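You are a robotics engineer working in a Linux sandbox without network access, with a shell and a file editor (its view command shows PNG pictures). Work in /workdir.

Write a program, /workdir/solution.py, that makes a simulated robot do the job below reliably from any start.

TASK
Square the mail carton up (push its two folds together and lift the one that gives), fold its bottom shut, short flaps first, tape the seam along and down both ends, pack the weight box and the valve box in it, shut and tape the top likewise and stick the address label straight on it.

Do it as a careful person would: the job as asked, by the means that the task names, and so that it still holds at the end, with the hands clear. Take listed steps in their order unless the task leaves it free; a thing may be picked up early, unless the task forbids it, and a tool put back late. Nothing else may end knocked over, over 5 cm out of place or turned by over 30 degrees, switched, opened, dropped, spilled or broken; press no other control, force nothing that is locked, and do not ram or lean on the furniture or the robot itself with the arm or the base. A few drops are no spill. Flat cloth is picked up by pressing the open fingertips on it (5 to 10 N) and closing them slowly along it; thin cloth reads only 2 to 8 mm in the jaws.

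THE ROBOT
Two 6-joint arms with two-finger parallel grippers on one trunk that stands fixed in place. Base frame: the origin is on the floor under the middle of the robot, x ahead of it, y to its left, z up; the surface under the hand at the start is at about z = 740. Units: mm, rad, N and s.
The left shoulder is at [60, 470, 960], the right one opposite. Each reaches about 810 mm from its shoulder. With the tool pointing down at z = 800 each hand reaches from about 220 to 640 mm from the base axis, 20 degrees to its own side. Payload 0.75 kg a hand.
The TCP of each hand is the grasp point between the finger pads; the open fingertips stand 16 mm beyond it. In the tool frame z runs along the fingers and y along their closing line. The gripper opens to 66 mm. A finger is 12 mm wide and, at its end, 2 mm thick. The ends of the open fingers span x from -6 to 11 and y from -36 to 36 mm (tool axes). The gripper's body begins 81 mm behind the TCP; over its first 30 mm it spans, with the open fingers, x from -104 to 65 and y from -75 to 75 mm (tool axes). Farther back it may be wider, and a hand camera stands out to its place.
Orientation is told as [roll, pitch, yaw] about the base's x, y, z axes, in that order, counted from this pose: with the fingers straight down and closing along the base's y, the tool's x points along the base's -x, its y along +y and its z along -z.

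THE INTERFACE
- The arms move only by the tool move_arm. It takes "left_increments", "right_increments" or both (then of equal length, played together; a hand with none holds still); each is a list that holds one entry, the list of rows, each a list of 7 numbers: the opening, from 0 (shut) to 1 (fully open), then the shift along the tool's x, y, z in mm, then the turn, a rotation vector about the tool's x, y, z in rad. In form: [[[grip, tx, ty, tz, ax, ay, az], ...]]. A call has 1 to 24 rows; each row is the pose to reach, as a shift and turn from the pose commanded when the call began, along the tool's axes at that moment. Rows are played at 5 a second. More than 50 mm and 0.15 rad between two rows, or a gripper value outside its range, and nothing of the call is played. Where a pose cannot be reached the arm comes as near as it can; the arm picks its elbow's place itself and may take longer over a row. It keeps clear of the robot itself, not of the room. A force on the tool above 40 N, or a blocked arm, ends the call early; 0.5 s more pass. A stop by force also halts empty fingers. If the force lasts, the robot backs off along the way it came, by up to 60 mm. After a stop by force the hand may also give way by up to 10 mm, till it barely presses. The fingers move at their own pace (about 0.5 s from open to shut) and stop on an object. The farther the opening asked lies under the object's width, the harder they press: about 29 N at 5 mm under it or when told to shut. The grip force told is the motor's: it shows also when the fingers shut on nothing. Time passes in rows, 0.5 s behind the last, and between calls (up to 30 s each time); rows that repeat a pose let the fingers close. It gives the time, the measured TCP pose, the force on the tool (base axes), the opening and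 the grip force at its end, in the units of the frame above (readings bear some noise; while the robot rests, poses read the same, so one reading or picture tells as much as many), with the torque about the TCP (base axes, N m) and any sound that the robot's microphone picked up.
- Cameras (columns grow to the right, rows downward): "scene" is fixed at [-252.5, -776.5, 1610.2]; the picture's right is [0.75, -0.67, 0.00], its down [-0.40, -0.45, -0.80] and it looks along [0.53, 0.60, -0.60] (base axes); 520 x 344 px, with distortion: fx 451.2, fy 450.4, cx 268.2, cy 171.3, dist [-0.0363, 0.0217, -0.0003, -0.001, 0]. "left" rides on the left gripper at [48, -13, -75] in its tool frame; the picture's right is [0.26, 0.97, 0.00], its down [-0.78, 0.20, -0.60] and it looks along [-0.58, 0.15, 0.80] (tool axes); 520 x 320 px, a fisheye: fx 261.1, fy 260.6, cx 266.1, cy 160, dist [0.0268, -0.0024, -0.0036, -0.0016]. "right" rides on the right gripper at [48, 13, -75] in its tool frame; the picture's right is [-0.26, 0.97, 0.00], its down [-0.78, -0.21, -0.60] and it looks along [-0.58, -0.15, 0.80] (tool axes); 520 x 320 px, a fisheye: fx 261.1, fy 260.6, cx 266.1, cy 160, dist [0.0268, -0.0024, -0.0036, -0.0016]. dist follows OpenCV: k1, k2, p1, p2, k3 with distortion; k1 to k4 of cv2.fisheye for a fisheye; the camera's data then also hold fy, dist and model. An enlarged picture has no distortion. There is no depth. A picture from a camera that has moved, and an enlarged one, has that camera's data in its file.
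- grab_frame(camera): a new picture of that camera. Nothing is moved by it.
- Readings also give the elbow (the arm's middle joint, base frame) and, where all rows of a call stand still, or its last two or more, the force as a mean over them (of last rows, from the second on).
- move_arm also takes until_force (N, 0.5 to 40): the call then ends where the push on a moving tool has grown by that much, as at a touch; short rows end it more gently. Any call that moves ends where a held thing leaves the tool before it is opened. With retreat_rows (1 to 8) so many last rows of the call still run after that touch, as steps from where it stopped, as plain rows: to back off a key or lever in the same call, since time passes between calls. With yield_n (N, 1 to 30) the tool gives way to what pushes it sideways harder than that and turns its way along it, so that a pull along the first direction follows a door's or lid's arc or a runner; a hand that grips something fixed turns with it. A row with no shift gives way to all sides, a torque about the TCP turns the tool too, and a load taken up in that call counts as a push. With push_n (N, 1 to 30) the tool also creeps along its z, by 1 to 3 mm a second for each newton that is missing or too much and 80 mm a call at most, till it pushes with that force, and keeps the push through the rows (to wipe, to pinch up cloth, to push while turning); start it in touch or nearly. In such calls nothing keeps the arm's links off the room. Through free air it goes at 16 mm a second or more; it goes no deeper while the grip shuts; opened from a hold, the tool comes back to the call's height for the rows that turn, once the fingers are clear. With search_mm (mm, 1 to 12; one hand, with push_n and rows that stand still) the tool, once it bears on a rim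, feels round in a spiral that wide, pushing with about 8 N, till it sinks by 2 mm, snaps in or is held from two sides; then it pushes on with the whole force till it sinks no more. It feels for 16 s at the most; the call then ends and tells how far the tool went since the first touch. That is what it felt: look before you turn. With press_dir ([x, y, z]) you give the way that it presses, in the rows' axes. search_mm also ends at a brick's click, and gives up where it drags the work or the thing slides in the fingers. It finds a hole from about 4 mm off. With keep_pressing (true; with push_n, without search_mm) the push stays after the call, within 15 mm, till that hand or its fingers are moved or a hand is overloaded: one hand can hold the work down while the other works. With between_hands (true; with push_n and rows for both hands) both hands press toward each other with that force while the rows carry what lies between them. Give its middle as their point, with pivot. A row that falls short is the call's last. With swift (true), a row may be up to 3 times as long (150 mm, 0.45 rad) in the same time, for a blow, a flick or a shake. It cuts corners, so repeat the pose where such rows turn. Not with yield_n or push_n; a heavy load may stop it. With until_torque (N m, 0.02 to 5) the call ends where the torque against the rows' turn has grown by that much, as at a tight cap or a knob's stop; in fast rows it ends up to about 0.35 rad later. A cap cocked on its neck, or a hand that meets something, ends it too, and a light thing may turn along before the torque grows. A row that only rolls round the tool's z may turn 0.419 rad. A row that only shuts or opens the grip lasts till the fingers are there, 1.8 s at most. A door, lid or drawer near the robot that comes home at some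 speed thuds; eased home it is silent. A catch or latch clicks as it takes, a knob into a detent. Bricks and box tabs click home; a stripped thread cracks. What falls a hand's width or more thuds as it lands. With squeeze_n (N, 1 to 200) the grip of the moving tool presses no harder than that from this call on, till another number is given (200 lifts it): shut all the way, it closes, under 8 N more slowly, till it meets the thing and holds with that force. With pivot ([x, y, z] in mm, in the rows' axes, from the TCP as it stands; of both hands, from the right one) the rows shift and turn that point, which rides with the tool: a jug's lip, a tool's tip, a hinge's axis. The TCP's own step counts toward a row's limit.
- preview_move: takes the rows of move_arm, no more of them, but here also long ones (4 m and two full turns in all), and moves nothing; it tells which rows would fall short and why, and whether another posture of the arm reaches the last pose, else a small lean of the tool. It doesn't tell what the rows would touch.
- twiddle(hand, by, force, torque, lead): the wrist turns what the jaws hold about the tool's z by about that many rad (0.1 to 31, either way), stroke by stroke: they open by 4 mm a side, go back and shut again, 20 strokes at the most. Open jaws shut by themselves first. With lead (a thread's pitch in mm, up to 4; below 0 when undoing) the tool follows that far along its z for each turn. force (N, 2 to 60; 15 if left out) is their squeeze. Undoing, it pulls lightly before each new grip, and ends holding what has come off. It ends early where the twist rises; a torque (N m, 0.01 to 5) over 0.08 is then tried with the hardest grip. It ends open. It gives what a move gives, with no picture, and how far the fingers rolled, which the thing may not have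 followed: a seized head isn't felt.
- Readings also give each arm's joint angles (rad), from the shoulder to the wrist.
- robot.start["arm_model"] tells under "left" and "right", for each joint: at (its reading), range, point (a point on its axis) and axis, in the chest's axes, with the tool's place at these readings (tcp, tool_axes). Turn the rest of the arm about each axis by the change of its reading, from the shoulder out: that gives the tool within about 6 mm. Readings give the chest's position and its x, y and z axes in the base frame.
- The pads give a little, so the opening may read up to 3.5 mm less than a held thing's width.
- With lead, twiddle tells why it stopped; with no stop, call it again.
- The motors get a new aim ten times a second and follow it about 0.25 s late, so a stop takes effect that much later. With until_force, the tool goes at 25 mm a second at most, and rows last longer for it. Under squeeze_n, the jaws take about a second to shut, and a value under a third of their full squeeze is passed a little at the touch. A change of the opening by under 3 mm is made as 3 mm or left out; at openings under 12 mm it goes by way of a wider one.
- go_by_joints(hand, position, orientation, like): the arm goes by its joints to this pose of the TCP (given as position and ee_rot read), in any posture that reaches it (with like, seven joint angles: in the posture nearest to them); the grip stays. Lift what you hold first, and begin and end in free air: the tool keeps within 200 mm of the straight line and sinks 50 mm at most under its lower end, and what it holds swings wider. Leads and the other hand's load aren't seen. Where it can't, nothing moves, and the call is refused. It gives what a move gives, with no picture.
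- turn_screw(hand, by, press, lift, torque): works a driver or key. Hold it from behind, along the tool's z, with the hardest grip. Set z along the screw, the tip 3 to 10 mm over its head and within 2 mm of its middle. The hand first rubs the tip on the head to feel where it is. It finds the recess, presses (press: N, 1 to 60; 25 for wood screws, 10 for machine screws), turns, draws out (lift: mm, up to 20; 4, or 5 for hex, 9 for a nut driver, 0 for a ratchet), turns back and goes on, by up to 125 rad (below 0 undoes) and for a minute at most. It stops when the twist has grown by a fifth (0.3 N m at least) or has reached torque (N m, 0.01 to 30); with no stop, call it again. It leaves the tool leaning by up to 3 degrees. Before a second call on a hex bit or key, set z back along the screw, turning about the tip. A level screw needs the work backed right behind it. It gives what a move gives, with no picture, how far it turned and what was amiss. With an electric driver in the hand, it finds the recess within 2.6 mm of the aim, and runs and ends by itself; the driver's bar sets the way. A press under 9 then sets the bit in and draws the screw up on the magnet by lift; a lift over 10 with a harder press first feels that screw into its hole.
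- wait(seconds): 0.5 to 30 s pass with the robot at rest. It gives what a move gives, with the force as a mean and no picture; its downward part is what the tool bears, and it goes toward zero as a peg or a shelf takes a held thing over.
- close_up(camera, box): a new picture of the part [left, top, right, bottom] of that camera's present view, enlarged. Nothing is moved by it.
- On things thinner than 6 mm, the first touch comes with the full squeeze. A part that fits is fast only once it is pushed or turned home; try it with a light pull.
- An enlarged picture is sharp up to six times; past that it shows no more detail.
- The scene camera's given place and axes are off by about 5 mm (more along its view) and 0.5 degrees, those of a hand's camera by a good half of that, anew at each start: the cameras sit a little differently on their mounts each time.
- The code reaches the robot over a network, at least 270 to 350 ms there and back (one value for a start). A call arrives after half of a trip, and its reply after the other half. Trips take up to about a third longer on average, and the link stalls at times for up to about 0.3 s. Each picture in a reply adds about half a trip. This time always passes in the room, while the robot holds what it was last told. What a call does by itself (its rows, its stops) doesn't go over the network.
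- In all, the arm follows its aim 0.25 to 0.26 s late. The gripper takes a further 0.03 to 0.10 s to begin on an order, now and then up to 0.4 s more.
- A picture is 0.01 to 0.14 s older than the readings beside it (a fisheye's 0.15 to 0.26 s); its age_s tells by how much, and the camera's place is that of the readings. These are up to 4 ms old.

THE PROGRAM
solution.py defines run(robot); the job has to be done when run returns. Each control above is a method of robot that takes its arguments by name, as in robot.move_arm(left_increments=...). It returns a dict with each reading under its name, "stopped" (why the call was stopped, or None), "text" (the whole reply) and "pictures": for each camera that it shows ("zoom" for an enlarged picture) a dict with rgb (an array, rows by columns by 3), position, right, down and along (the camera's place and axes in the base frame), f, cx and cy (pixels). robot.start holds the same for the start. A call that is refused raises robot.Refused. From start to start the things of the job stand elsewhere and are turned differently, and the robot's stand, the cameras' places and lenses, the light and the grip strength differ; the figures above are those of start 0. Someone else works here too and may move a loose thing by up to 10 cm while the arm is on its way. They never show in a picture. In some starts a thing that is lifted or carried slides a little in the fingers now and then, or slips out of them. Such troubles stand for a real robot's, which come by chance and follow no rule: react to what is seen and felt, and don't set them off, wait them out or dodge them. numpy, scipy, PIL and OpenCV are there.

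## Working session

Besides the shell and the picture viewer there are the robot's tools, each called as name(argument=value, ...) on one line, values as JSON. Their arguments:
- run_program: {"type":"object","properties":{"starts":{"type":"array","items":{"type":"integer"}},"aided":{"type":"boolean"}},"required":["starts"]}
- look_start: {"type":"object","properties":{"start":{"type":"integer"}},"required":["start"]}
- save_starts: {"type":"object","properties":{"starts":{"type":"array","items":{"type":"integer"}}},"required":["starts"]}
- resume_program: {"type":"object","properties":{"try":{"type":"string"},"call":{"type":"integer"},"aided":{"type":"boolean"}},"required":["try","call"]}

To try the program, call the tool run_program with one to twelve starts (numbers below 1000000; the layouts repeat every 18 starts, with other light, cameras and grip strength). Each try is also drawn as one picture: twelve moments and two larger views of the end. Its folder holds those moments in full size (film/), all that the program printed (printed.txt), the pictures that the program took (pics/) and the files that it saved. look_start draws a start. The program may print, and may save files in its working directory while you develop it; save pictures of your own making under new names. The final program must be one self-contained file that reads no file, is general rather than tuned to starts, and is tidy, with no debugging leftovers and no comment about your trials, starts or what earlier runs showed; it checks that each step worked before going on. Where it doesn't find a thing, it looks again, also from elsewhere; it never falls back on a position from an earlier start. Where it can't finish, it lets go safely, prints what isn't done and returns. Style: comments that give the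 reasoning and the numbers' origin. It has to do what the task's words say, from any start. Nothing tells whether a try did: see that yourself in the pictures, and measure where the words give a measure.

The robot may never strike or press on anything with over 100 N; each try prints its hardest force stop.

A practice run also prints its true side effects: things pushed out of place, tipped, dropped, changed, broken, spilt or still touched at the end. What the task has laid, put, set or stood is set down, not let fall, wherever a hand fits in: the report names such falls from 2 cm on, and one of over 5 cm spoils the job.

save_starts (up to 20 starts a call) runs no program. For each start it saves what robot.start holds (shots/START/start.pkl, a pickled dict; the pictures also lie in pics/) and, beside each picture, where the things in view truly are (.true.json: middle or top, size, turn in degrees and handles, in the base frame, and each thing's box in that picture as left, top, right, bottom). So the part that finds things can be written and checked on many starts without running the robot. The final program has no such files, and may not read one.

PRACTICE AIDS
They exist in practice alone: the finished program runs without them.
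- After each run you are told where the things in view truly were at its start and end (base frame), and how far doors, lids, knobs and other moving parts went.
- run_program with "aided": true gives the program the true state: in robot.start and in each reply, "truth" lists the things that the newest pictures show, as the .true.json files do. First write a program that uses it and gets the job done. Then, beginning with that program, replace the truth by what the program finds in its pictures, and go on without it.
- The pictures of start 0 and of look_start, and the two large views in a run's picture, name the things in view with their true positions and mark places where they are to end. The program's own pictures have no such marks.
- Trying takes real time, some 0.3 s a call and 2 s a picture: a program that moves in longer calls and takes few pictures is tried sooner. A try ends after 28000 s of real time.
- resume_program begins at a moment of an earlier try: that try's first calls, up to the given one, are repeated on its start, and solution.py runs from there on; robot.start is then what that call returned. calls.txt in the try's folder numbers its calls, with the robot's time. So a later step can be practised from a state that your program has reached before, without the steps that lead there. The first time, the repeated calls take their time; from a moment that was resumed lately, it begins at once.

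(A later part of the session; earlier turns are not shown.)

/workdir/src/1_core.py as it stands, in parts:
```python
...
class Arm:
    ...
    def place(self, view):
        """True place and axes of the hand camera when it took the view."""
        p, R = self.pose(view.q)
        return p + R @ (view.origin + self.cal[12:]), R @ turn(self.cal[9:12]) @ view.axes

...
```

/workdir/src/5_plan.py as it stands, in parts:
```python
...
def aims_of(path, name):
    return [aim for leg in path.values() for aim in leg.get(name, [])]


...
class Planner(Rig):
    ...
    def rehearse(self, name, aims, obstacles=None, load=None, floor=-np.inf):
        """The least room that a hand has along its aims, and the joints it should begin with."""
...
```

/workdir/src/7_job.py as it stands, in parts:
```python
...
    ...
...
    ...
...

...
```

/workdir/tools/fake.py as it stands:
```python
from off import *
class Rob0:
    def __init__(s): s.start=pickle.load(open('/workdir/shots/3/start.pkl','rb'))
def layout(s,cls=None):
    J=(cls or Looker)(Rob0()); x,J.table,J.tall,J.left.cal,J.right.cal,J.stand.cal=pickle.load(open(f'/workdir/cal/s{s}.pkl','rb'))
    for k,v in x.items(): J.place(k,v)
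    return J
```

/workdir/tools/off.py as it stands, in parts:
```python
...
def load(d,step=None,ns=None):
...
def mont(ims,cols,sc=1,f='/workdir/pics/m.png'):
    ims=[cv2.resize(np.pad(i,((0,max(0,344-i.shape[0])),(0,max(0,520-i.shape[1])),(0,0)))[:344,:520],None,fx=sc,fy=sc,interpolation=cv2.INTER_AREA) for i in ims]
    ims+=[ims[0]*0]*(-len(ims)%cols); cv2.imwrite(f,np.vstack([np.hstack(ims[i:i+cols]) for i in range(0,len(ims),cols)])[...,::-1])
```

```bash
'''        self.swing(name, best(ways, score)[0], grip)''','''        self.swing(name, best(ways, score, lambda way: np.abs(np.diff([arm.q, *way], axis=0)).max(1).sum())[0], grip)''')
E
cat > src/7_job.py <<'E'

# ---------------------------------------------------------------------------- the job

# Only along a narrow band does the left arm reach the flaps and the right one the far end wall.
STATIONS = [vec(x, y, np.radians(yaw)) for x, y, yaw in product(range(370, 451, 10), range(-240, -119, 10),
                                                                range(16, 35, 3))]
SQUEEZE = 14      # N on a box, which is light card


def only(path, *legs):
    return {leg: path[leg] for leg in legs}


def shortest(angle, period=np.pi):
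    return (angle + period / 2) % period - period / 2


class Job(Looker):
    def __init__(self, robot):
        super().__init__(robot)
        self.home = None          # where the tape gun was first taken from
        self.packed = []

    def follow(self, path, *legs, **options):
        for leg in legs:
            self.move(path[leg], **options)

    def arrived(self, within, what, *names):
        for name in names or SIDE:
            check(np.linalg.norm(self.arms[name].p - self.arms[name].aim.p) < within, what)

    def rest(self, *names):
        for name in names or SIDE:
            self.travel(name, REST[name], 1)

    def lies_free(self, body, *but):
        """The room round a thing put down as `body`; it may not reach over the table's edge."""
        points = cloud(body)
        return min(self.clearance(points, self.obstacles(*but)), on_plan(self.table, points).min() + AMPLE)

    # ------------------------------------------------------------------------ the boxes

    def take_box(self, name, hand_name, plan):
        """Takes a box by the first legs of the path plan(x), and gives that path."""
        arm, path = self.arms[hand_name], plan(self.x[name])
        self.approach(path)
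        self.follow(path, 'near')
        self.settle(hand_name)
        path = plan(self.glance(name, hand_name))
        self.mark(hand_name)
        self.follow(path, 'near', 'grip', step=6)
        self.arrived(9, f'a finger landed on the {name}', hand_name)
        self.move({hand_name: arm.aim._replace(grip=0)}, hold=6, squeeze_n=SQUEEZE)
        self.loads[hand_name] = (cloud(self.things.pop(name)) - arm.p) @ arm.R
        self.follow(path, 'lift', step=6)
        self.holds(name, hand_name)
        return path

    def holds(self, name, hand_name):
        check(abs(self.arms[hand_name].gap - BOXES[name][1][1] + 2) < 5, f'the {name} is not in the hand')

    def set_down(self, name, hand_name, path):
        self.holds(name, hand_name)
        self.follow(path, 'down', step=4)
        self.trail = {}
        del self.loads[hand_name]
        self.move({hand_name: self.arms[hand_name].aim._replace(grip=1)}, hold=2)
        self.follow(path, 'off')

    def route(self, name, goals, cost):
        """The best way for the left hand to take a box to one of the goals, and the room on it."""
        x, obstacles = self.x[name], self.obstacles(name)

        def grip_room(grasp, floor):
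            path = carrying(name, x + (0, 0, grasp[2]), x, grasp)
            return self.judge([only(path, 'above', 'grip')], obstacles, floor)

        grasp, room = best(product((0, 15, -15, 30, -30, 45, -45), (0.15, 0.4, -0.15, -0.4), (0, np.pi, -np.pi)[:2]),
                           grip_room, lambda g: 0.12 * abs(g[0]) + 6 * abs(g[1] - 0.15) + np.cos(x[2] + g[2]) * -1 + 1)
        aim = box_aim(name, x + (0, 0, grasp[2]), grasp, TABLE, 0)
        load = (cloud(box(name, x)) - aim.p) @ aim.R

        def plan(x, option):
            goal, back, up = option
            start = x + (0, 0, grasp[2])
            return carrying(name, start, vec(*goal[:2], start[2] + shortest(goal[2] - start[2])), grasp, back, up)

        # A box that is held off its middle hangs down, so it can only be drawn along the table.
        option, way = best(product(goals, (0, 50, 100, 150), (10, 55, 100) if abs(grasp[0]) < 20 else (10,)),
                           lambda o, floor: self.judge([plan(x, o)], obstacles, floor, load),
                           lambda o: cost(o[0]) + o[1] / 60 + o[2] / 12)
        return partial(plan, option=option), option[0], min(room, way)

    def carry(self, name, goals, cost):
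        plan, goal, room = self.route(name, goals, cost)
        check(room > -4, f'there is no way to take the {name}')
        path = self.take_box(name, 'left', plan)
        self.follow(path, 'carry', step=14, twist=0.08)
        self.set_down(name, 'left', path)
        self.place(name, goal)

    def parking(self, name):
        """Free places left of the feeder, out of the way of both hands and the carton."""
        left = max(self.x['label'][1] + 130, 280)
        places = [vec(x, left + y, 0) for x, y in product(range(290, 520, 45), range(0, 240, 35))]
        return [p for p in places if self.lies_free(box(name, p), name) >= AMPLE
                and self.clearance(cloud(box(name, p)), self.obstacles(name)) > 65][:]

    def clear_boxes(self):
        """The boxes lie where the left hand has to work, so they are put aside, the freer one first."""
        waiting = [name for name in BOXES if self.x[name][1] < max(self.x['label'][1] + 110, 260)]
        while waiting:
            if self.tries:
                for name in waiting:
                    self.look(name, 'left')
            far = len(waiting) > 1

            def cost(goal):
                return (-goal[1] if far else goal[1]) / 40 + abs(goal[0] - 350) / 40

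            name = max(waiting, key=lambda name: min(self.route(name, self.parking(name), cost)[2], 8)
                       - self.x[name][0] / 100)
            self.carry(name, self.parking(name), cost)
            waiting.remove(name)

    def pack(self, name):
        """The left hand cannot reach down into the carton, so it hands each box on by way of the table."""
        carton = Place(self.x['carton'], UPRIGHT)
        base = TABLE + CARD + sum(BOXES[other][1][2] for other in self.packed)

        def plan(x):
            return packing(name, vec(*x[:2], carton.yaw + shortest(x[2] - carton.yaw)), carton, base)

        def room(x, floor=-np.inf):
            return self.judge([only(plan(x), 'above', 'grip', 'lift')], self.obstacles(name), floor)

        self.rest('right')
        if room(self.look(name, 'left')) < 3:
            places = [vec(x, y, yaw) for x, y, yaw in product(range(270, 400, 15), range(0, 100, 15), (0, 0.5, 1))]
            rooms = {tuple(p): min(room(p, 0), self.lies_free(box(name, p), name)) for p in places}
            self.carry(name, sorted(places, key=lambda p: -rooms[tuple(p)])[:25], lambda p: AMPLE - rooms[tuple(p)])
        self.rest('left')
        carton = Place(self.look('carton', 'right', stay=('left',)), UPRIGHT)
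        path = self.take_box(name, 'right', plan)
        self.follow(path, 'carry')
        self.holds(name, 'right')
        self.settle('right')
        self.follow(path, 'lower', step=12)
        self.settle('right')
        self.set_down(name, 'right', path)
        self.packed.append(name)

    # ------------------------------------------------------------------------ moving the carton

    def work(self, stage, x):
        """The paths that a stage of the job takes with the carton at x."""
        carton = Place(x, UPRIGHT if 'top' in stage else BOTTOM_UP)
        hold = turning(x, x, (int('top' in stage),) * 2)
        if 'short' in stage:
            return [hold, folding_short(carton)] + [spreading(carton)] * ('top' in stage)
        if 'seal' in stage:
            return [hold, taping(carton, GUN_HELD, 10), folding_long(carton, -25 * ('top' in stage))]
        return [hold]

    def station(self, stage, getting_there, obstacles):
        """Where the stage has the most room; near the last place, if that is as good."""
        def room(x, floor):
            ends = np.array([Place(x, 0).at(0, y, 0) for y in (-LONG, LONG)])
            value = min(AMPLE, on_plan(self.table, ends).min() - 10)
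            return min(value, self.judge(self.work(stage, x) + [getting_there(x)], obstacles, floor)
                       if value > floor else value)

        here = self.x['carton']
        return best(STATIONS, room, lambda x: (np.linalg.norm(x[:2] - here[:2]) + 200 * abs(x[2] - here[2])) / 50)

    def handle(self, plan, goal, height):
        """Moves the carton between both hands along the path plan(x), to stand at the goal."""
        x = self.x['carton']
        self.make_room([plan(x)], solid(standing(np.r_[goal, np.zeros(4)], height), goal[2]))
        path = plan(x)
        self.approach(path)
        self.follow(path, 'near')
        self.settle(*SIDE)
        path = plan(self.glance('carton', *SIDE))
        self.mark(*SIDE)
        self.follow(path, 'near', 'press', step=5)
        for leg, step in (('lift', 8), ('turn', 16), ('down', 6)):
            apart = np.linalg.norm(self.left.point() - self.right.point())
            check(abs(apart - 2 * END) < 9, 'the carton is not between the hands')
            self.follow(path, leg, step=step)
        self.trail = {}
        folds = x[4:] if height == self.height else np.zeros(3)
        self.height = height
        self.place('carton', np.r_[goal, 0, folds])
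        self.follow(path, 'off', step=10)

    def bring(self, stage):
        """Looks at the carton and, if the stage is short of room there, shifts it to a better place."""
        x, obstacles = self.look('carton', *SIDE), self.obstacles('carton', 'tape gun')
        room = self.judge(self.work(stage, x), obstacles)
        if room < 10:
            turned = (int(self.height == UPRIGHT),) * 2
            goal, better = self.station(stage, lambda goal: only(turning(x, goal, turned), 'turn'), obstacles)
            if better > room + 4:
                self.handle(lambda x: turning(x, goal, turned), goal, self.height)
                x = self.look('carton', *SIDE)
        return Place(x, self.height)

    def square_up(self):
        x = self.look('carton', *SIDE) if self.tries else self.x['carton']
        if x[3] > 1.48:
            return

        def room(option, floor):
            after = vec(*Place(x, 0).at(0, -option[0], 0)[:2], x[2], np.pi / 2)
            paths = [squaring(x, *option), only(standing_up(after, after), 'above', 'near', 'lift')]
            return self.judge(paths, self.obstacles('carton'), floor)

        option = best(product(range(-40, 121, 20), (0.3, 0.4, 0.5)), room,
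                      lambda o: abs(o[0] - 60) / 40 + 10 * o[1])[0]
        path = squaring(x, *option)
        self.approach(path)
        self.follow(path, 'near')
        self.settle(*SIDE)
        x = self.glance('carton', *SIDE)
        # The right fingertip has to meet a fold that is 7 mm thick, so both hands feel for the table.
        floor = (0, 0)
        self.mark(*SIDE)
        if x[3] < 0.12:
            self.follow(squaring(x, *option), 'feel', step=4)
            floor = [self.arms[name].point(FOLD_TIPS[name])[2] - TABLE - low
                     for name, low in zip(SIDE, (12 * np.sin(option[1]), 0.8))]
            check(np.abs(floor).max() < 6, 'the table is not where it should be')
        path = squaring(x, *option, (12, 14.5, 10)[self.tries % 3], floor)
        self.follow(path, 'near', 'low', step=5)
        self.settle('right', within=1)
        self.follow(path, 'press', step=4)
        for leg, angle in (('lift', 23), ('open', 90)):
            self.follow(path, leg, step=7)
            span = np.linalg.norm(np.subtract(*[self.arms[name].point(FOLD_TIPS[name]) for name in SIDE]))
            a = max(np.radians(angle), x[3])
            check(abs(span - np.hypot(237 + 167 * np.cos(a), 167 * np.sin(a))) < 7 + angle / 9, 'the fold did not give')
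        self.trail = {}
        self.place('carton', (*Place(x, 0).at(0, -option[0], 0)[:2], x[2], np.pi / 2))
        self.follow(path, 'pin', step=3)
        self.follow(path, 'leave')
        self.follow(path, 'over', step=10)
        for _ in range(2):        # the creases creep: held this long, they spring back by 44 degrees
            self.wait(24)
        self.follow(path, 'back', 'off', step=10)
        check(self.look('carton', *SIDE)[3] > 1.45, 'the carton did not stay square')

    def stand_up(self):
        x = self.look('carton', *SIDE) if self.tries else self.x['carton']
        goal = self.station('bottom short', lambda goal: only(standing_up(x, goal), 'turn', 'off'),
                            self.obstacles('carton', 'tape gun'))[0]
        self.handle(lambda x: standing_up(x, goal), goal, BOTTOM_UP)

    def turn_over(self):
        x = self.look('carton', *SIDE)
        goal = self.station('top short', lambda goal: only(turning(x, goal, (0, 1)), 'turn'),
                            self.obstacles('carton', 'tape gun'))[0]
        self.handle(lambda x: turning(x, goal, (0, 1)), goal, UPRIGHT)

    # ------------------------------------------------------------------------ the flaps

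    def fold(self, path, what):
        self.approach(path)
        self.follow(path, 'near')
        self.settle(*SIDE)
        self.mark(*SIDE)
        self.follow(path, 'fold', step=7)
        self.arrived(14, f'the {what} flaps did not fold')
        self.trail = {}

    def fold_short(self, end):
        path = folding_short(self.bring(end + ' short'))
        self.fold(path, 'short')
        self.wait(12)             # after this long they spring back no less
        self.follow(path, 'back', 'off', step=12)
        self.place('carton', np.r_[self.x['carton'][:4], 1.6, self.x['carton'][5:]])

    def spread(self):
        path = spreading(self.bring('top short'))
        self.fold(path, 'long')
        self.wait(4)
        self.follow(path, 'off', step=12)
        self.place('carton', np.r_[self.x['carton'][:5], -0.5, -0.5])
        check(self.look('carton', *SIDE)[5:].max() < -0.25, 'the long flaps did not stay open')

    # ------------------------------------------------------------------------ the tape

    def take_gun(self):
        x = self.look('tape gun', 'right')
        path = gun_lifting(x)
        self.approach(path)
        self.follow(path, 'near')
        self.settle('right')
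        x = self.glance('tape gun', 'right')
        self.home = x if self.home is None else self.home
        path = gun_lifting(x)
        self.mark('right')
        self.follow(path, 'near', 'grip', step=6)
        self.arrived(9, 'a finger landed on the tape gun', 'right')
        self.move({'right': self.right.aim._replace(grip=0)}, hold=6, squeeze_n=SQUEEZE)
        self.holds_gun()
        self.follow(path, 'lift', step=8, twist=0.06)
        self.move({'right': self.right.aim}, hold=4, squeeze_n=200)
        self.holds_gun()
        self.trail = {}
        del self.things['tape gun']
        self.loads['right'] = cloud(moved(GUN_BULK, *gun_in_hand(GUN_HELD)))

    def holds_gun(self):
        check(17 < self.right.gap < 30, 'the tape gun is not in the hand')

    def lay_gun(self, x):
        """Its nose meets the table first, and it pivots back in the jaws as the hand comes upright."""
        path = gun_lifting(x)
        down = {'down': {'right': path['lift']['right'][::-1] + [path['grip']['right'][0]._replace(grip=0)]}}
        self.approach(down)
        self.follow(down, 'down', step=8, twist=0.06)
        del self.loads['right']
        self.place('tape gun', x)
        self.follow(path, 'grip', hold=3)
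        self.follow(path, 'above', step=15)

    def gun_place(self, paths, body):
        """The place nearest to the gun's own at which it is clear of the paths and of a body."""
        def room(x, floor):
            bulk = gun(x, GUN_BULK)
            value = min(self.lies_free(bulk, 'tape gun', 'carton'), distance(cloud(bulk), body) - 10)
            for these, obstacles in (([gun_lifting(x)], joined(PLATFORM, body)), (paths, bulk)):
                value = min(value, self.judge(these, obstacles, floor)) if value > floor else value
            return value

        places = [self.home + (x, y, 0) for x, y in product(range(-100, 61, 20), range(-240, 21, 20))]
        return best(places, room, lambda x: np.linalg.norm(x - self.home) / 25)[0]

    def make_room(self, paths, body):
        """Sets the gun aside if it lies in the way."""
        bulk = self.things['tape gun']
        tight = min(self.judge(paths, bulk), distance(cloud(bulk), body))
        if tight < min(8, self.judge(paths, None)):
            self.take_gun()
            self.lay_gun(self.gun_place(paths, body))

    def gun_held(self):
        """How the gun sits in the jaws, from the red of its handle and hub."""
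        def model(x):
            origin, axes = gun_in_hand(x)
            return [moved(GUN_RED, self.right.point(origin), self.right.R @ axes)]

        views = [self.view(name) for name in SIDE] + [self.close_up(model(GUN_HELD)[0].middle[1], 130)]
        found = fit(views, model, GUN_HELD, vec(0.15, 12, 1, 6), gates=(24, 16, 10, 6, 4, 3, 3))
        check(found.points > 40 and found.wrong < 0.2, 'the tape gun is not to be seen in the hand')
        return found.x

    def seal(self, end):
        """Folds the long flaps, which the left hand then holds shut, and tapes the seam."""
        carton = self.bring(end + ' seal')
        path = folding_long(carton, np.degrees(self.x['carton'][5:].min()) - 3)
        self.fold(path, 'long')
        self.follow(path, 'apart', 'span', 'off', step=8)
        self.place('carton', np.r_[self.x['carton'][:4], (np.pi / 2,) * 3])
        carton = Place(self.look('carton', 'right', stay=('left',)), self.height)
        self.take_gun()
        first = 5 if end == 'bottom' else 15      # the top strip begins clear of the bottom one's end
        path = taping(carton, GUN_HELD, first)
        self.approach(path, 'right')
        self.settle('right')
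        path = taping(carton, self.gun_held(), first)
        self.follow(path, 'near')
        self.settle('right')
        rips = []
        for legs in ((('touch', 5), ('up', 4)),
                     (('corner', 5), ('start', 8), ('pin', 12), ('along', 10)),
                     (('over', 4), ('press', 5), ('down', 4))):
            self.heard = []
            for leg, step in legs:
                self.follow(path, leg, step=step)
            rips.append(self.heard.count('rip'))
        self.follow(path, 'cut', step=8)
        self.follow(path, 'off')
        x = self.x['carton']
        later = self.work('top seal', x) if end == 'bottom' else []
        self.lay_gun(self.gun_place(later[:1], self.things['carton']))
        check(min(np.subtract(rips, (2, 8, 2))) >= 0, 'the tape did not take all along')

    def return_gun(self):
        if np.linalg.norm(self.x['tape gun'][:2] - self.home[:2]) > 25:
            bulk, x = gun(self.home, GUN_BULK), self.look('carton', *SIDE)

            def room(goal, floor):
                body = solid(self.model('carton')(np.r_[goal, x[3:]]), goal[2])
                value = min(AMPLE, distance(cloud(bulk), body) - 10)
                for path, obstacles in ((gun_lifting(self.home), body), (turning(x, goal, (1, 1)), self.obstacles('carton'))):
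                    value = min(value, self.judge([path], obstacles, floor)) if value > floor else value
                return value

            if room(x[:3], 0) < 5:
                goal = best(STATIONS, room)[0]
                self.handle(lambda x: turning(x, goal, (1, 1)), goal, UPRIGHT)
                self.rest('left')
            self.take_gun()
            self.lay_gun(self.home)
        x = self.look('tape gun', 'right')
        check(np.linalg.norm(x[:2] - self.home[:2]) < 40 and abs(x[2] - self.home[2]) < 0.4, 'the gun is out of place')

    # ------------------------------------------------------------------------ the label

    def stick_label(self):
        carton = Place(self.look('carton', *SIDE), UPRIGHT)
        self.rest('right')
        x = self.look('label', 'left')

        def room(option, floor):
            value = self.judge([peeling(x, option[1])], self.obstacles('label'), floor)
            return min(value, self.judge([labelling(carton, *option)], self.obstacles('carton'), floor))

        across, skew = best(product((-42, 42), np.arange(-6, 7) * 0.1), room, lambda o: 15 * abs(o[1]))[0]
        path = peeling(x, skew)
        self.approach(path)
        self.follow(path, 'near', step=15)
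        self.settle('left')
        self.follow(path, 'grip', step=5)
        self.move({'left': self.left.aim._replace(grip=0)}, hold=4, squeeze_n=200)
        self.follow(path, 'peel', step=8)
        path = labelling(carton, across, skew)
        self.approach(path, 'left')
        self.settle('left')
        self.outlook('right', self.left.point(), 260)
        self.view('right'); self.view('left'); self.close_up(self.left.point(), 120)
        self.follow(path, 'lay', step=5)
        self.approach(path, 'right')
        self.follow(path, 'press', step=10)
        self.follow(path, 'half', step=6)
        self.follow(path, 'open', hold=2)
        self.follow(path, 'out', 'wipe', step=7)
        self.follow(path, 'off')
        self.look('carton', *SIDE)

    # ------------------------------------------------------------------------ the whole

    def steps(self):
        return [('find the things', self.survey),
                ('put the boxes aside', self.clear_boxes),
                ('square the carton up', self.square_up),
                ('stand it on end', self.stand_up),
                ('fold the short bottom flaps', partial(self.fold_short, 'bottom')),
                ('shut and tape the bottom', partial(self.seal, 'bottom')),
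                ('turn it upright', self.turn_over),
                ('spread the top flaps', self.spread),
                *[('pack the ' + name, partial(self.pack, name)) for name in BOXES],
                ('fold the short top flaps', partial(self.fold_short, 'top')),
                ('shut and tape the top', partial(self.seal, 'top')),
                ('stick the label on', self.stick_label),
                ('put the tape gun back', self.return_gun),
                ('take the hands away', self.rest)]

    def back_out(self, name):
        """Takes a hand back along its fingers, and up, until it is clear."""
        arm = self.arms[name]
        aims = [Aim(arm.p + far * unit(up * UP - arm.R[:, 2]), arm.R, arm.grip)
                for far, up in product((10, 50, 110, 190), (0.4, 1.5))]
        obstacles, load = self.obstacles(), self.loads.get(name)
        aim, room = best(aims, lambda aim, floor: self.rehearse(name, [aim], obstacles, load, floor)[0],
                         lambda aim: np.linalg.norm(aim.p - arm.p) / 30)
        self.move({name: aim}, step=12)

    def recover(self):
        """Puts down what is held and brings both hands to rest."""
        self.retrace()
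        for name in SIDE:
            if 'tape gun' in self.things or name == 'left':
                self.loads.pop(name, None)
        for name in ('right', 'left'):
            self.back_out(name)
        if 'right' in self.loads:
            self.lay_gun(self.x['tape gun'])
        for name in self.x:
            if name not in self.packed:
                self.place(name, self.x[name])
        self.rest()

    def attempt(self, step):
        for self.tries in range(4):
            try:
                return step()
            except (Trouble, self.robot.Refused) as trouble:
                last = trouble
                print(f'Trouble: {trouble}.')
                self.recover()
        raise last


def run(robot):
    job = Job(robot)
    steps = job.steps()
    for done, (_, step) in enumerate(steps):
        try:
            job.attempt(step)
        except (Trouble, robot.Refused):
            print('Not done:', ', '.join(name for name, _ in steps[done:]) + '.')
            return
E
cat > tools/dry2.py <<'E'
"""dry2.py layouts... : kinematic dry run with perfect vision"""
from fake import *
import traceback
class KRob:
    Refused=KeyError
    def __init__(s): s.start=Rob0().start
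class Dry(Job):
    n=0; rows=0
    def play(s,tracks,**o):
        s.n+=1+len(next(iter(tracks.values())))//24; s.rows+=len(next(iter(tracks.values())))
        for k,pts in enumerate(zip(*tracks.values())):
            for h,(q,g,f) in zip(tracks,pts):
                a=s.arms[h]; a.q=a.now=q; a.grip=g; a.push=f
            if k%2 and k<len(tracks[h])-1: continue
            H={h:moved(hand(h,round(a.grip,1))[0],a.p,a.R) for h,a in s.arms.items()}
            for h in tracks:
                a=s.arms[h]; o='left' if h=='right' else 'right'; P=hand(h,round(a.grip,1))[1]
                if h in s.loads and s.where[0] in 'ta': P=np.vstack([P,s.loads[h]])
                P=a.p+P@a.R.T; pts_=s.arms[o].chain(s.arms[o].q)[3]; F=np.linspace(pts_[2],pts_[3],8)
                d={'hand':distance(P,H[o]),'fore':np.linalg.norm(P[:,None]-F,axis=2).min()-35,'plat':distance(P,PLATFORM),'slack':slack(a.q),'easel':s.clearance(P,PLATFORM) }
                if d['easel']==d['plat']: del d['easel']
                for n_,b in s.things.items():
                    if s.where=='travel' or n_!='carton' and not (n_ in BOXES and n_==s.cur) and not (n_=='tape gun' and 'gun' in s.where) and not (n_=='label' and 'label' in s.where): d[n_+('T' if s.where=='travel' else '')]=distance(P,b)
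                for n_,v in d.items():
                    key=h[0]+':'+n_
                    if v<s.worst.get(key,(8,))[0]: s.worst[key]=(v,s.where)
    def move(s,*a,**k):
        s.where=[f.name for f in traceback.extract_stack() if f.filename=='src' and f.name not in('follow','fold')][-1]; return Job.move(s,*a,**k)
    def swing(s,*a): s.where='travel'; return Job.swing(s,*a)
    def wait(s,t): s.rows+=5*t
    def view(s,c): s.rows+=5
    def close_up(s,*a): s.rows+=5
    def holds(s,*a): pass
    def holds_gun(s): pass
    def gun_held(s): return GUN_HELD
    def take_box(s,name,*a): s.cur=name; return Job.take_box(s,name,*a)
    def look(s,name,*hands,stay=()):
        x=s.x[name]; points=corners(s.model(name)(x)).reshape(-1,3); point,radius=(points.min(0)+points.max(0))/2,np.ptp(points,axis=0).max()/2
        for h in hands: s.outlook(h,point,200+radius)
        s.rows+=5*(len(hands+stay)+1); return x
    def handle(s,plan,goal,h): s.note.append('%s>%d,%d,%d'%({UPRIGHT:'U',BOTTOM_UP:'B'}[h],*goal[:2],D(goal[2])+.5)); return Job.handle(s,plan,goal,h)
    def lay_gun(s,x): s.note.append('gun%s'%(x-s.home)[:2].astype(int)); return Job.lay_gun(s,x)
    def carry(s,name,*a): Job.carry(s,name,*a); s.note.append(name[0]+'%s'%(s.x[name]*(1,1,57.3)).astype(int))
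_check=check
def check(ok,what):
    if not any(w in what for w in ('did not give','should be','did not take')): _check(ok,what)
import off; off.check=check
_sq=squaring
def squaring(x,sh,le,h=12,fl=(0,0)): off.OPT=(sh,le); return _sq(x,sh,le,h)
off.squaring=squaring
upto=int(sys.argv[1])
for L in map(int,sys.argv[2:]):
    J=layout(L,Dry); J.robot=KRob(); J.cur=None; t0=time.time()
    for h,a in J.arms.items(): a.q=a.now=REST[h]
    o=[]
    for i,(name,step) in list(enumerate(J.steps()))[1:upto]:
        J.worst={}; J.note=[]; t1=time.time()
        try: step(); err=''
        except Trouble as e: err=' TROUBLE %s @%s'%(e,[f.name for f in traceback.extract_tb(e.__traceback__)][1:-2])
        if i==2: J.note.append(str(off.OPT))
        w=' '.join(f'{k}={v:.0f}@{p}' for k,(v,p) in J.worst.items())
        if w or J.note or err: o.append(f"  {i}: {' '.join(J.note)} {w}{err}"+(' (%ds)'%(time.time()-t1) if time.time()-t1>25 else ''))
        if err: break
    print('L',L,'cpu %.0f'%(time.time()-t0),'robot %.0f s'%(J.rows/5+J.n*.9)); print('\n'.join(o).replace('[ ','[').replace('  ',' '),flush=True)
E
cd tools; export OMP_NUM_THREADS=1 OPENBLAS_NUM_THREADS=1; (timeout 550 python3 dry2.py 20 3 > /tmp/a.txt 2>&1 & timeout 550 python3 dry2.py 20 13 > /tmp/b.txt 2>&1; wait); cat /tmp/a.txt /tmp/b.txt
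```

```text
L 3 cpu 2 robot 37 s
 1: v[335 385  0] TROUBLE a place is out of reach @['clear_boxes', 'carry', 'carry', 'follow', 'move', 'move']
L 13 cpu 4 robot 30 s
 1: w[335 539  0] l:slack=-2@travel l:label=8@take_box TROUBLE there is no way to take the valve box @['clear_boxes', 'carry', 'carry']
```

```bash
cd /workdir/tools && cat > u3.py <<'E'
from fake import *
for L in map(int,sys.argv[1:]):
    J=layout(L,Job); t0=time.time(); o=f'L{L} lab{(J.x["label"]*(1,1,57.3)).astype(int)}'
    waiting=[n for n in BOXES if J.x[n][1]<max(J.x['label'][1]+110,260)]
    while waiting:
        far=len(waiting)>1; cost=lambda goal:(-goal[1] if far else goal[1])/40+abs(goal[0]-350)/40
        R={n:J.route(n,J.parking(n),cost) for n in waiting}; n=max(waiting,key=lambda n:min(R[n][2],8)-J.x[n][0]/100)
        plan,goal,room=R[n]; cl={c:v.cell_contents for c,v in zip(plan.func.__code__.co_freevars,plan.func.__closure__)}
        o+=f" | {n[0]}{(J.x[n]*(1,1,57.3)).astype(int)}>{goal[:2].astype(int)} g{np.round(cl['grasp'],2).tolist()} o{plan.keywords['option'][1:]} room {room:.0f} reach {J.rehearse('left',aims_of(plan(J.x[n]),'left'))[0]:.0f}"
        J.place(n,goal); waiting.remove(n)
    print(' '.join(o.split()).replace('[ ','['),'%.0fs'%(time.time()-t0),flush=True)
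E
export OMP_NUM_THREADS=1 OPENBLAS_NUM_THREADS=1; (python3 u3.py 0 1 2 3 4 5 6 7 8 > /tmp/a.txt 2>&1 & python3 u3.py 9 10 11 12 13 14 15 16 17 > /tmp/b.txt 2>&1; wait); cat /tmp/a.txt /tmp/b.txt
```

```text
L0 lab[542 101 33] | v[270 157 62]>[335 420] g[0.0, 0.15, 3.14] o(0, 10) room 17 reach 17 | w[393 183 -78]>[335 280] g[0.0, 0.15, 0.0] o(0, 10) room 20 reach 20 0s
L1 lab[512 129 0] | v[340 79 -74]>[335 455] g[0.0, 0.15, 0.0] o(0, 55) room 15 reach 20 | w[390 223 -26]>[335 280] g[0.0, 0.15, 0.0] o(0, 10) room 20 reach 20 1s
Traceback (most recent call last):
  File "/workdir/tools/u3.py", line 7, in <module>
    R={n:J.route(n,J.parking(n),cost) for n in waiting}; n=max(waiting,key=lambda n:min(R[n][2],8)-J.x[n][0]/100)
         ~~~~~~~^^^^^^^^^^^^^^^^^^^^^
  File "src", line 1475, in route
  File "src", line 1132, in best
  File "src", line 29, in check
    ims=[cv2.resize(np.pad(i,((0,max(0,344-i.shape[0])),(0,max(0,520-i.shape[1])),(0,0)))[:344,:520],None,fx=sc,fy=sc,interpolation=cv2.INTER_AREA) for i in ims]
        ^^^^^^^^^^^^^^^^^^^
off.Trouble: there is no room
L9 lab[492 13 32] | v[298 -22 -88]>[335 350] g[0.0, 0.15, 0.0] o(0, 55) room 19 reach 20 | w[267 122 -78]>[515 280] g[-15.0, 0.15, 3.14] o(0, 10) room -99 reach -99 1s
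L10 lab[487 87 12] | v[260 -10 81]>[335 350] g[-45.0, 0.4, 3.14] o(0, 10) room 8 reach 8 | w[364 66 84]>[515 280] g[-45.0, 0.15, 0.0] o(50, 10) room 15 reach 20 2s
L11 lab[499 151 8] | v[281 90 -54]>[335 456] g[0.0, 0.15, 0.0] o(0, 10) room 20 reach 20 | w[398 106 74]>[335 281] g[-30.0, 0.15, 0.0] o(50, 10) room 20 reach 20 1s
L12 lab[575 209 14] | v[322 81 -76]>[335 514] g[0.0, 0.15, 0.0] o(0, 10) room 18 reach 20 | w[446 105 69]>[335 339] g[0.0, 0.15, 0.0] o(0, 10) room 20 reach 20 0s
L13 lab[436 234 22] | w[333 236 82]>[335 539] g[-45.0, 0.4, 0.0] o(0, 10) room 5 reach 14 | v[218 143 82]>[335 399] g[-30.0, 0.15, 3.14] o(0, 10) room -16 reach 3 2s
L14 lab[541 164 -16] | w[416 219 -70]>[335 434] g[0.0, 0.15, 0.0] o(0, 10) room 19 reach 20 | v[266 31 -89]>[335 294] g[0.0, 0.15, 3.14] o(0, 10) room -99 reach -99 1s
L15 lab[565 226 0] | v[329 313 -75]>[335 566] g[-15.0, 0.15, 0.0] o(50, 10) room 20 reach 20 | w[449 298 -39]>[335 356] g[0.0, 0.15, 0.0] o(0, 10) room 20 reach 20 0s
L16 lab[650 145 -2] | v[372 101 -76]>[380 455] g[0.0, 0.15, 0.0] o(0, 10) room 20 reach 20 | w[488 116 74]>[380 280] g[0.0, 0.15, 0.0] o(0, 10) room 20 reach 20 0s
L17 lab[541 80 1] | w[377 65 59]>[335 385] g[15.0, 0.15, 0.0] o(0, 10) room 3 reach 20 | v[258 78 -77]>[515 280] g[-45.0, 0.15, 3.14] o(0, 10) room -99 reach -99 3s
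```

```bash
cd /workdir/tools && python3 - <<'E'
from off import *
V,M,T=load('067_start13'); print(T['valve box']['centre'],T['valve box']['yaw'])
mont([V[0].rgb,V[6].rgb,V[5].rgb,V[13].rgb],2,1.2)
E
cat ../runs/068_start3/log.txt ../runs/068_start3/printed.txt 2>/dev/null | head -30; tail -32 ../runs/068_start3/solution.py
```

```text
[222.0, 144.0, 760.0] -97.0
down 120 100 left hand would fall short: row 6, 7, 8, 9, 10, 11, 12, 13, 14, 15 (row 6: the arm would meet the robot's body; short by 6.0 mm and 0.0 rad; no clear posture reaches the last pose from here)
down 160 100 left hand would fall short: row 6, 7, 8, 9, 10, 11, 12, 13, 14, 15 (row 6: the arm would meet the robot's body; short by 5.0 mm and 0.0 rad; no clear posture reaches the last pose from here)
down 175 100 left hand would fall short: row 6, 7, 8, 9, 10, 11, 12, 13, 14, 15 (row 6: the arm would meet the robot's body; short by 5.0 mm and 0.0 rad; no clear posture reaches the last pose from here)
down 190 100 left hand would fall short: row 9, 10, 11, 12, 13, 14, 15 (row 9: the arm would meet the robot's body; short by 7.0 mm and 0.0 rad; no clear posture reaches the last pose from here; it does with the tool turned by [-0.367, 0.367, 0.0] rad about the base axes)
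down 205 100 left hand would fall short: row 15 (row 15: the arm would meet the robot's body; short by 8.0 mm and 0.0 rad; no clear posture reaches the last pose from here; it does with the tool turned by [-0.192, 0.192, 0.0] rad about the base axes)
down 220 100 left hand would fall short: row 15 (row 15: the arm would meet the robot's body; short by 8.0 mm and 0.0 rad; no clear posture reaches the last pose from here; it does with the tool turned by [-0.192, 0.192, 0.0] rad about the base axes)
back 770 left hand would fall short: row 10, 11, 12 (row 10: the arm would meet the robot's body; short by 7.0 mm and 0.0 rad; no clear posture reaches the last pose from here)
back 800 left hand would fall short: row 9, 10, 11, 12 (row 9: the arm would meet the robot's body; short by 4.0 mm and 0.0 rad; no clear posture reaches the last pose from here)
back 830 left hand would fall short: row 9, 10, 11, 12 (row 9: the arm would meet the robot's body; short by 4.0 mm and 0.0 rad; no clear posture reaches the last pose from here)
        self.arrive(*names)
        for _ in range(4):
            tracks = {}
            for name in names:
                arm = self.arms[name]
                aim = arm.aim
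                if max(np.linalg.norm(arm.p - aim.p), 80 * np.linalg.norm(turn_of(arm.R.T @ aim.R))) < within:
                    continue
                error = arm.q - arm.now
                off = np.abs(error) > 0.0012 * within
                # A joint that has to turn back first crosses its friction band, which lag() adds.
                gain = np.where(np.sign(error) * arm.sense > 0.5, 0.9, 0.4)
                arm.bias = np.where(off, np.clip(arm.bias - gain * error, -0.025, 0.025), arm.bias)
                arm.sense = np.where(off, np.sign(error), arm.sense)
                tracks[name] = [(arm.q, arm.grip, arm.push)]
            if not tracks:
                return
            self.play(tracks)


def run(robot):
    g=Rig(robot); a=g.left; f=open('log.txt','w')
    def prev(P,R):
        p0,R0=a.sent; rows=[np.r_[0,R0.T@(p-p0),turn_of(R0.T@R)].tolist() for p in P]
        try: return robot.preview_move(left_increments=[rows])['text']
        except Exception as e: return repr(e)
    for y in (100,):
      for x in (120,160,175,190,205,220):
        print('down',x,y,prev([vec(x,y,z) for z in range(900,750,-10)],DOWN)[:420],file=f)
    R=rz(np.pi)@ry(-1.2)@DOWN
    for z in (770,800,830):
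        print('back',z,prev([vec(260,200,950)]+[vec(x,200,z) for x in range(260,150,-10)],ry(.5)@DOWN)[:420],file=f)
```

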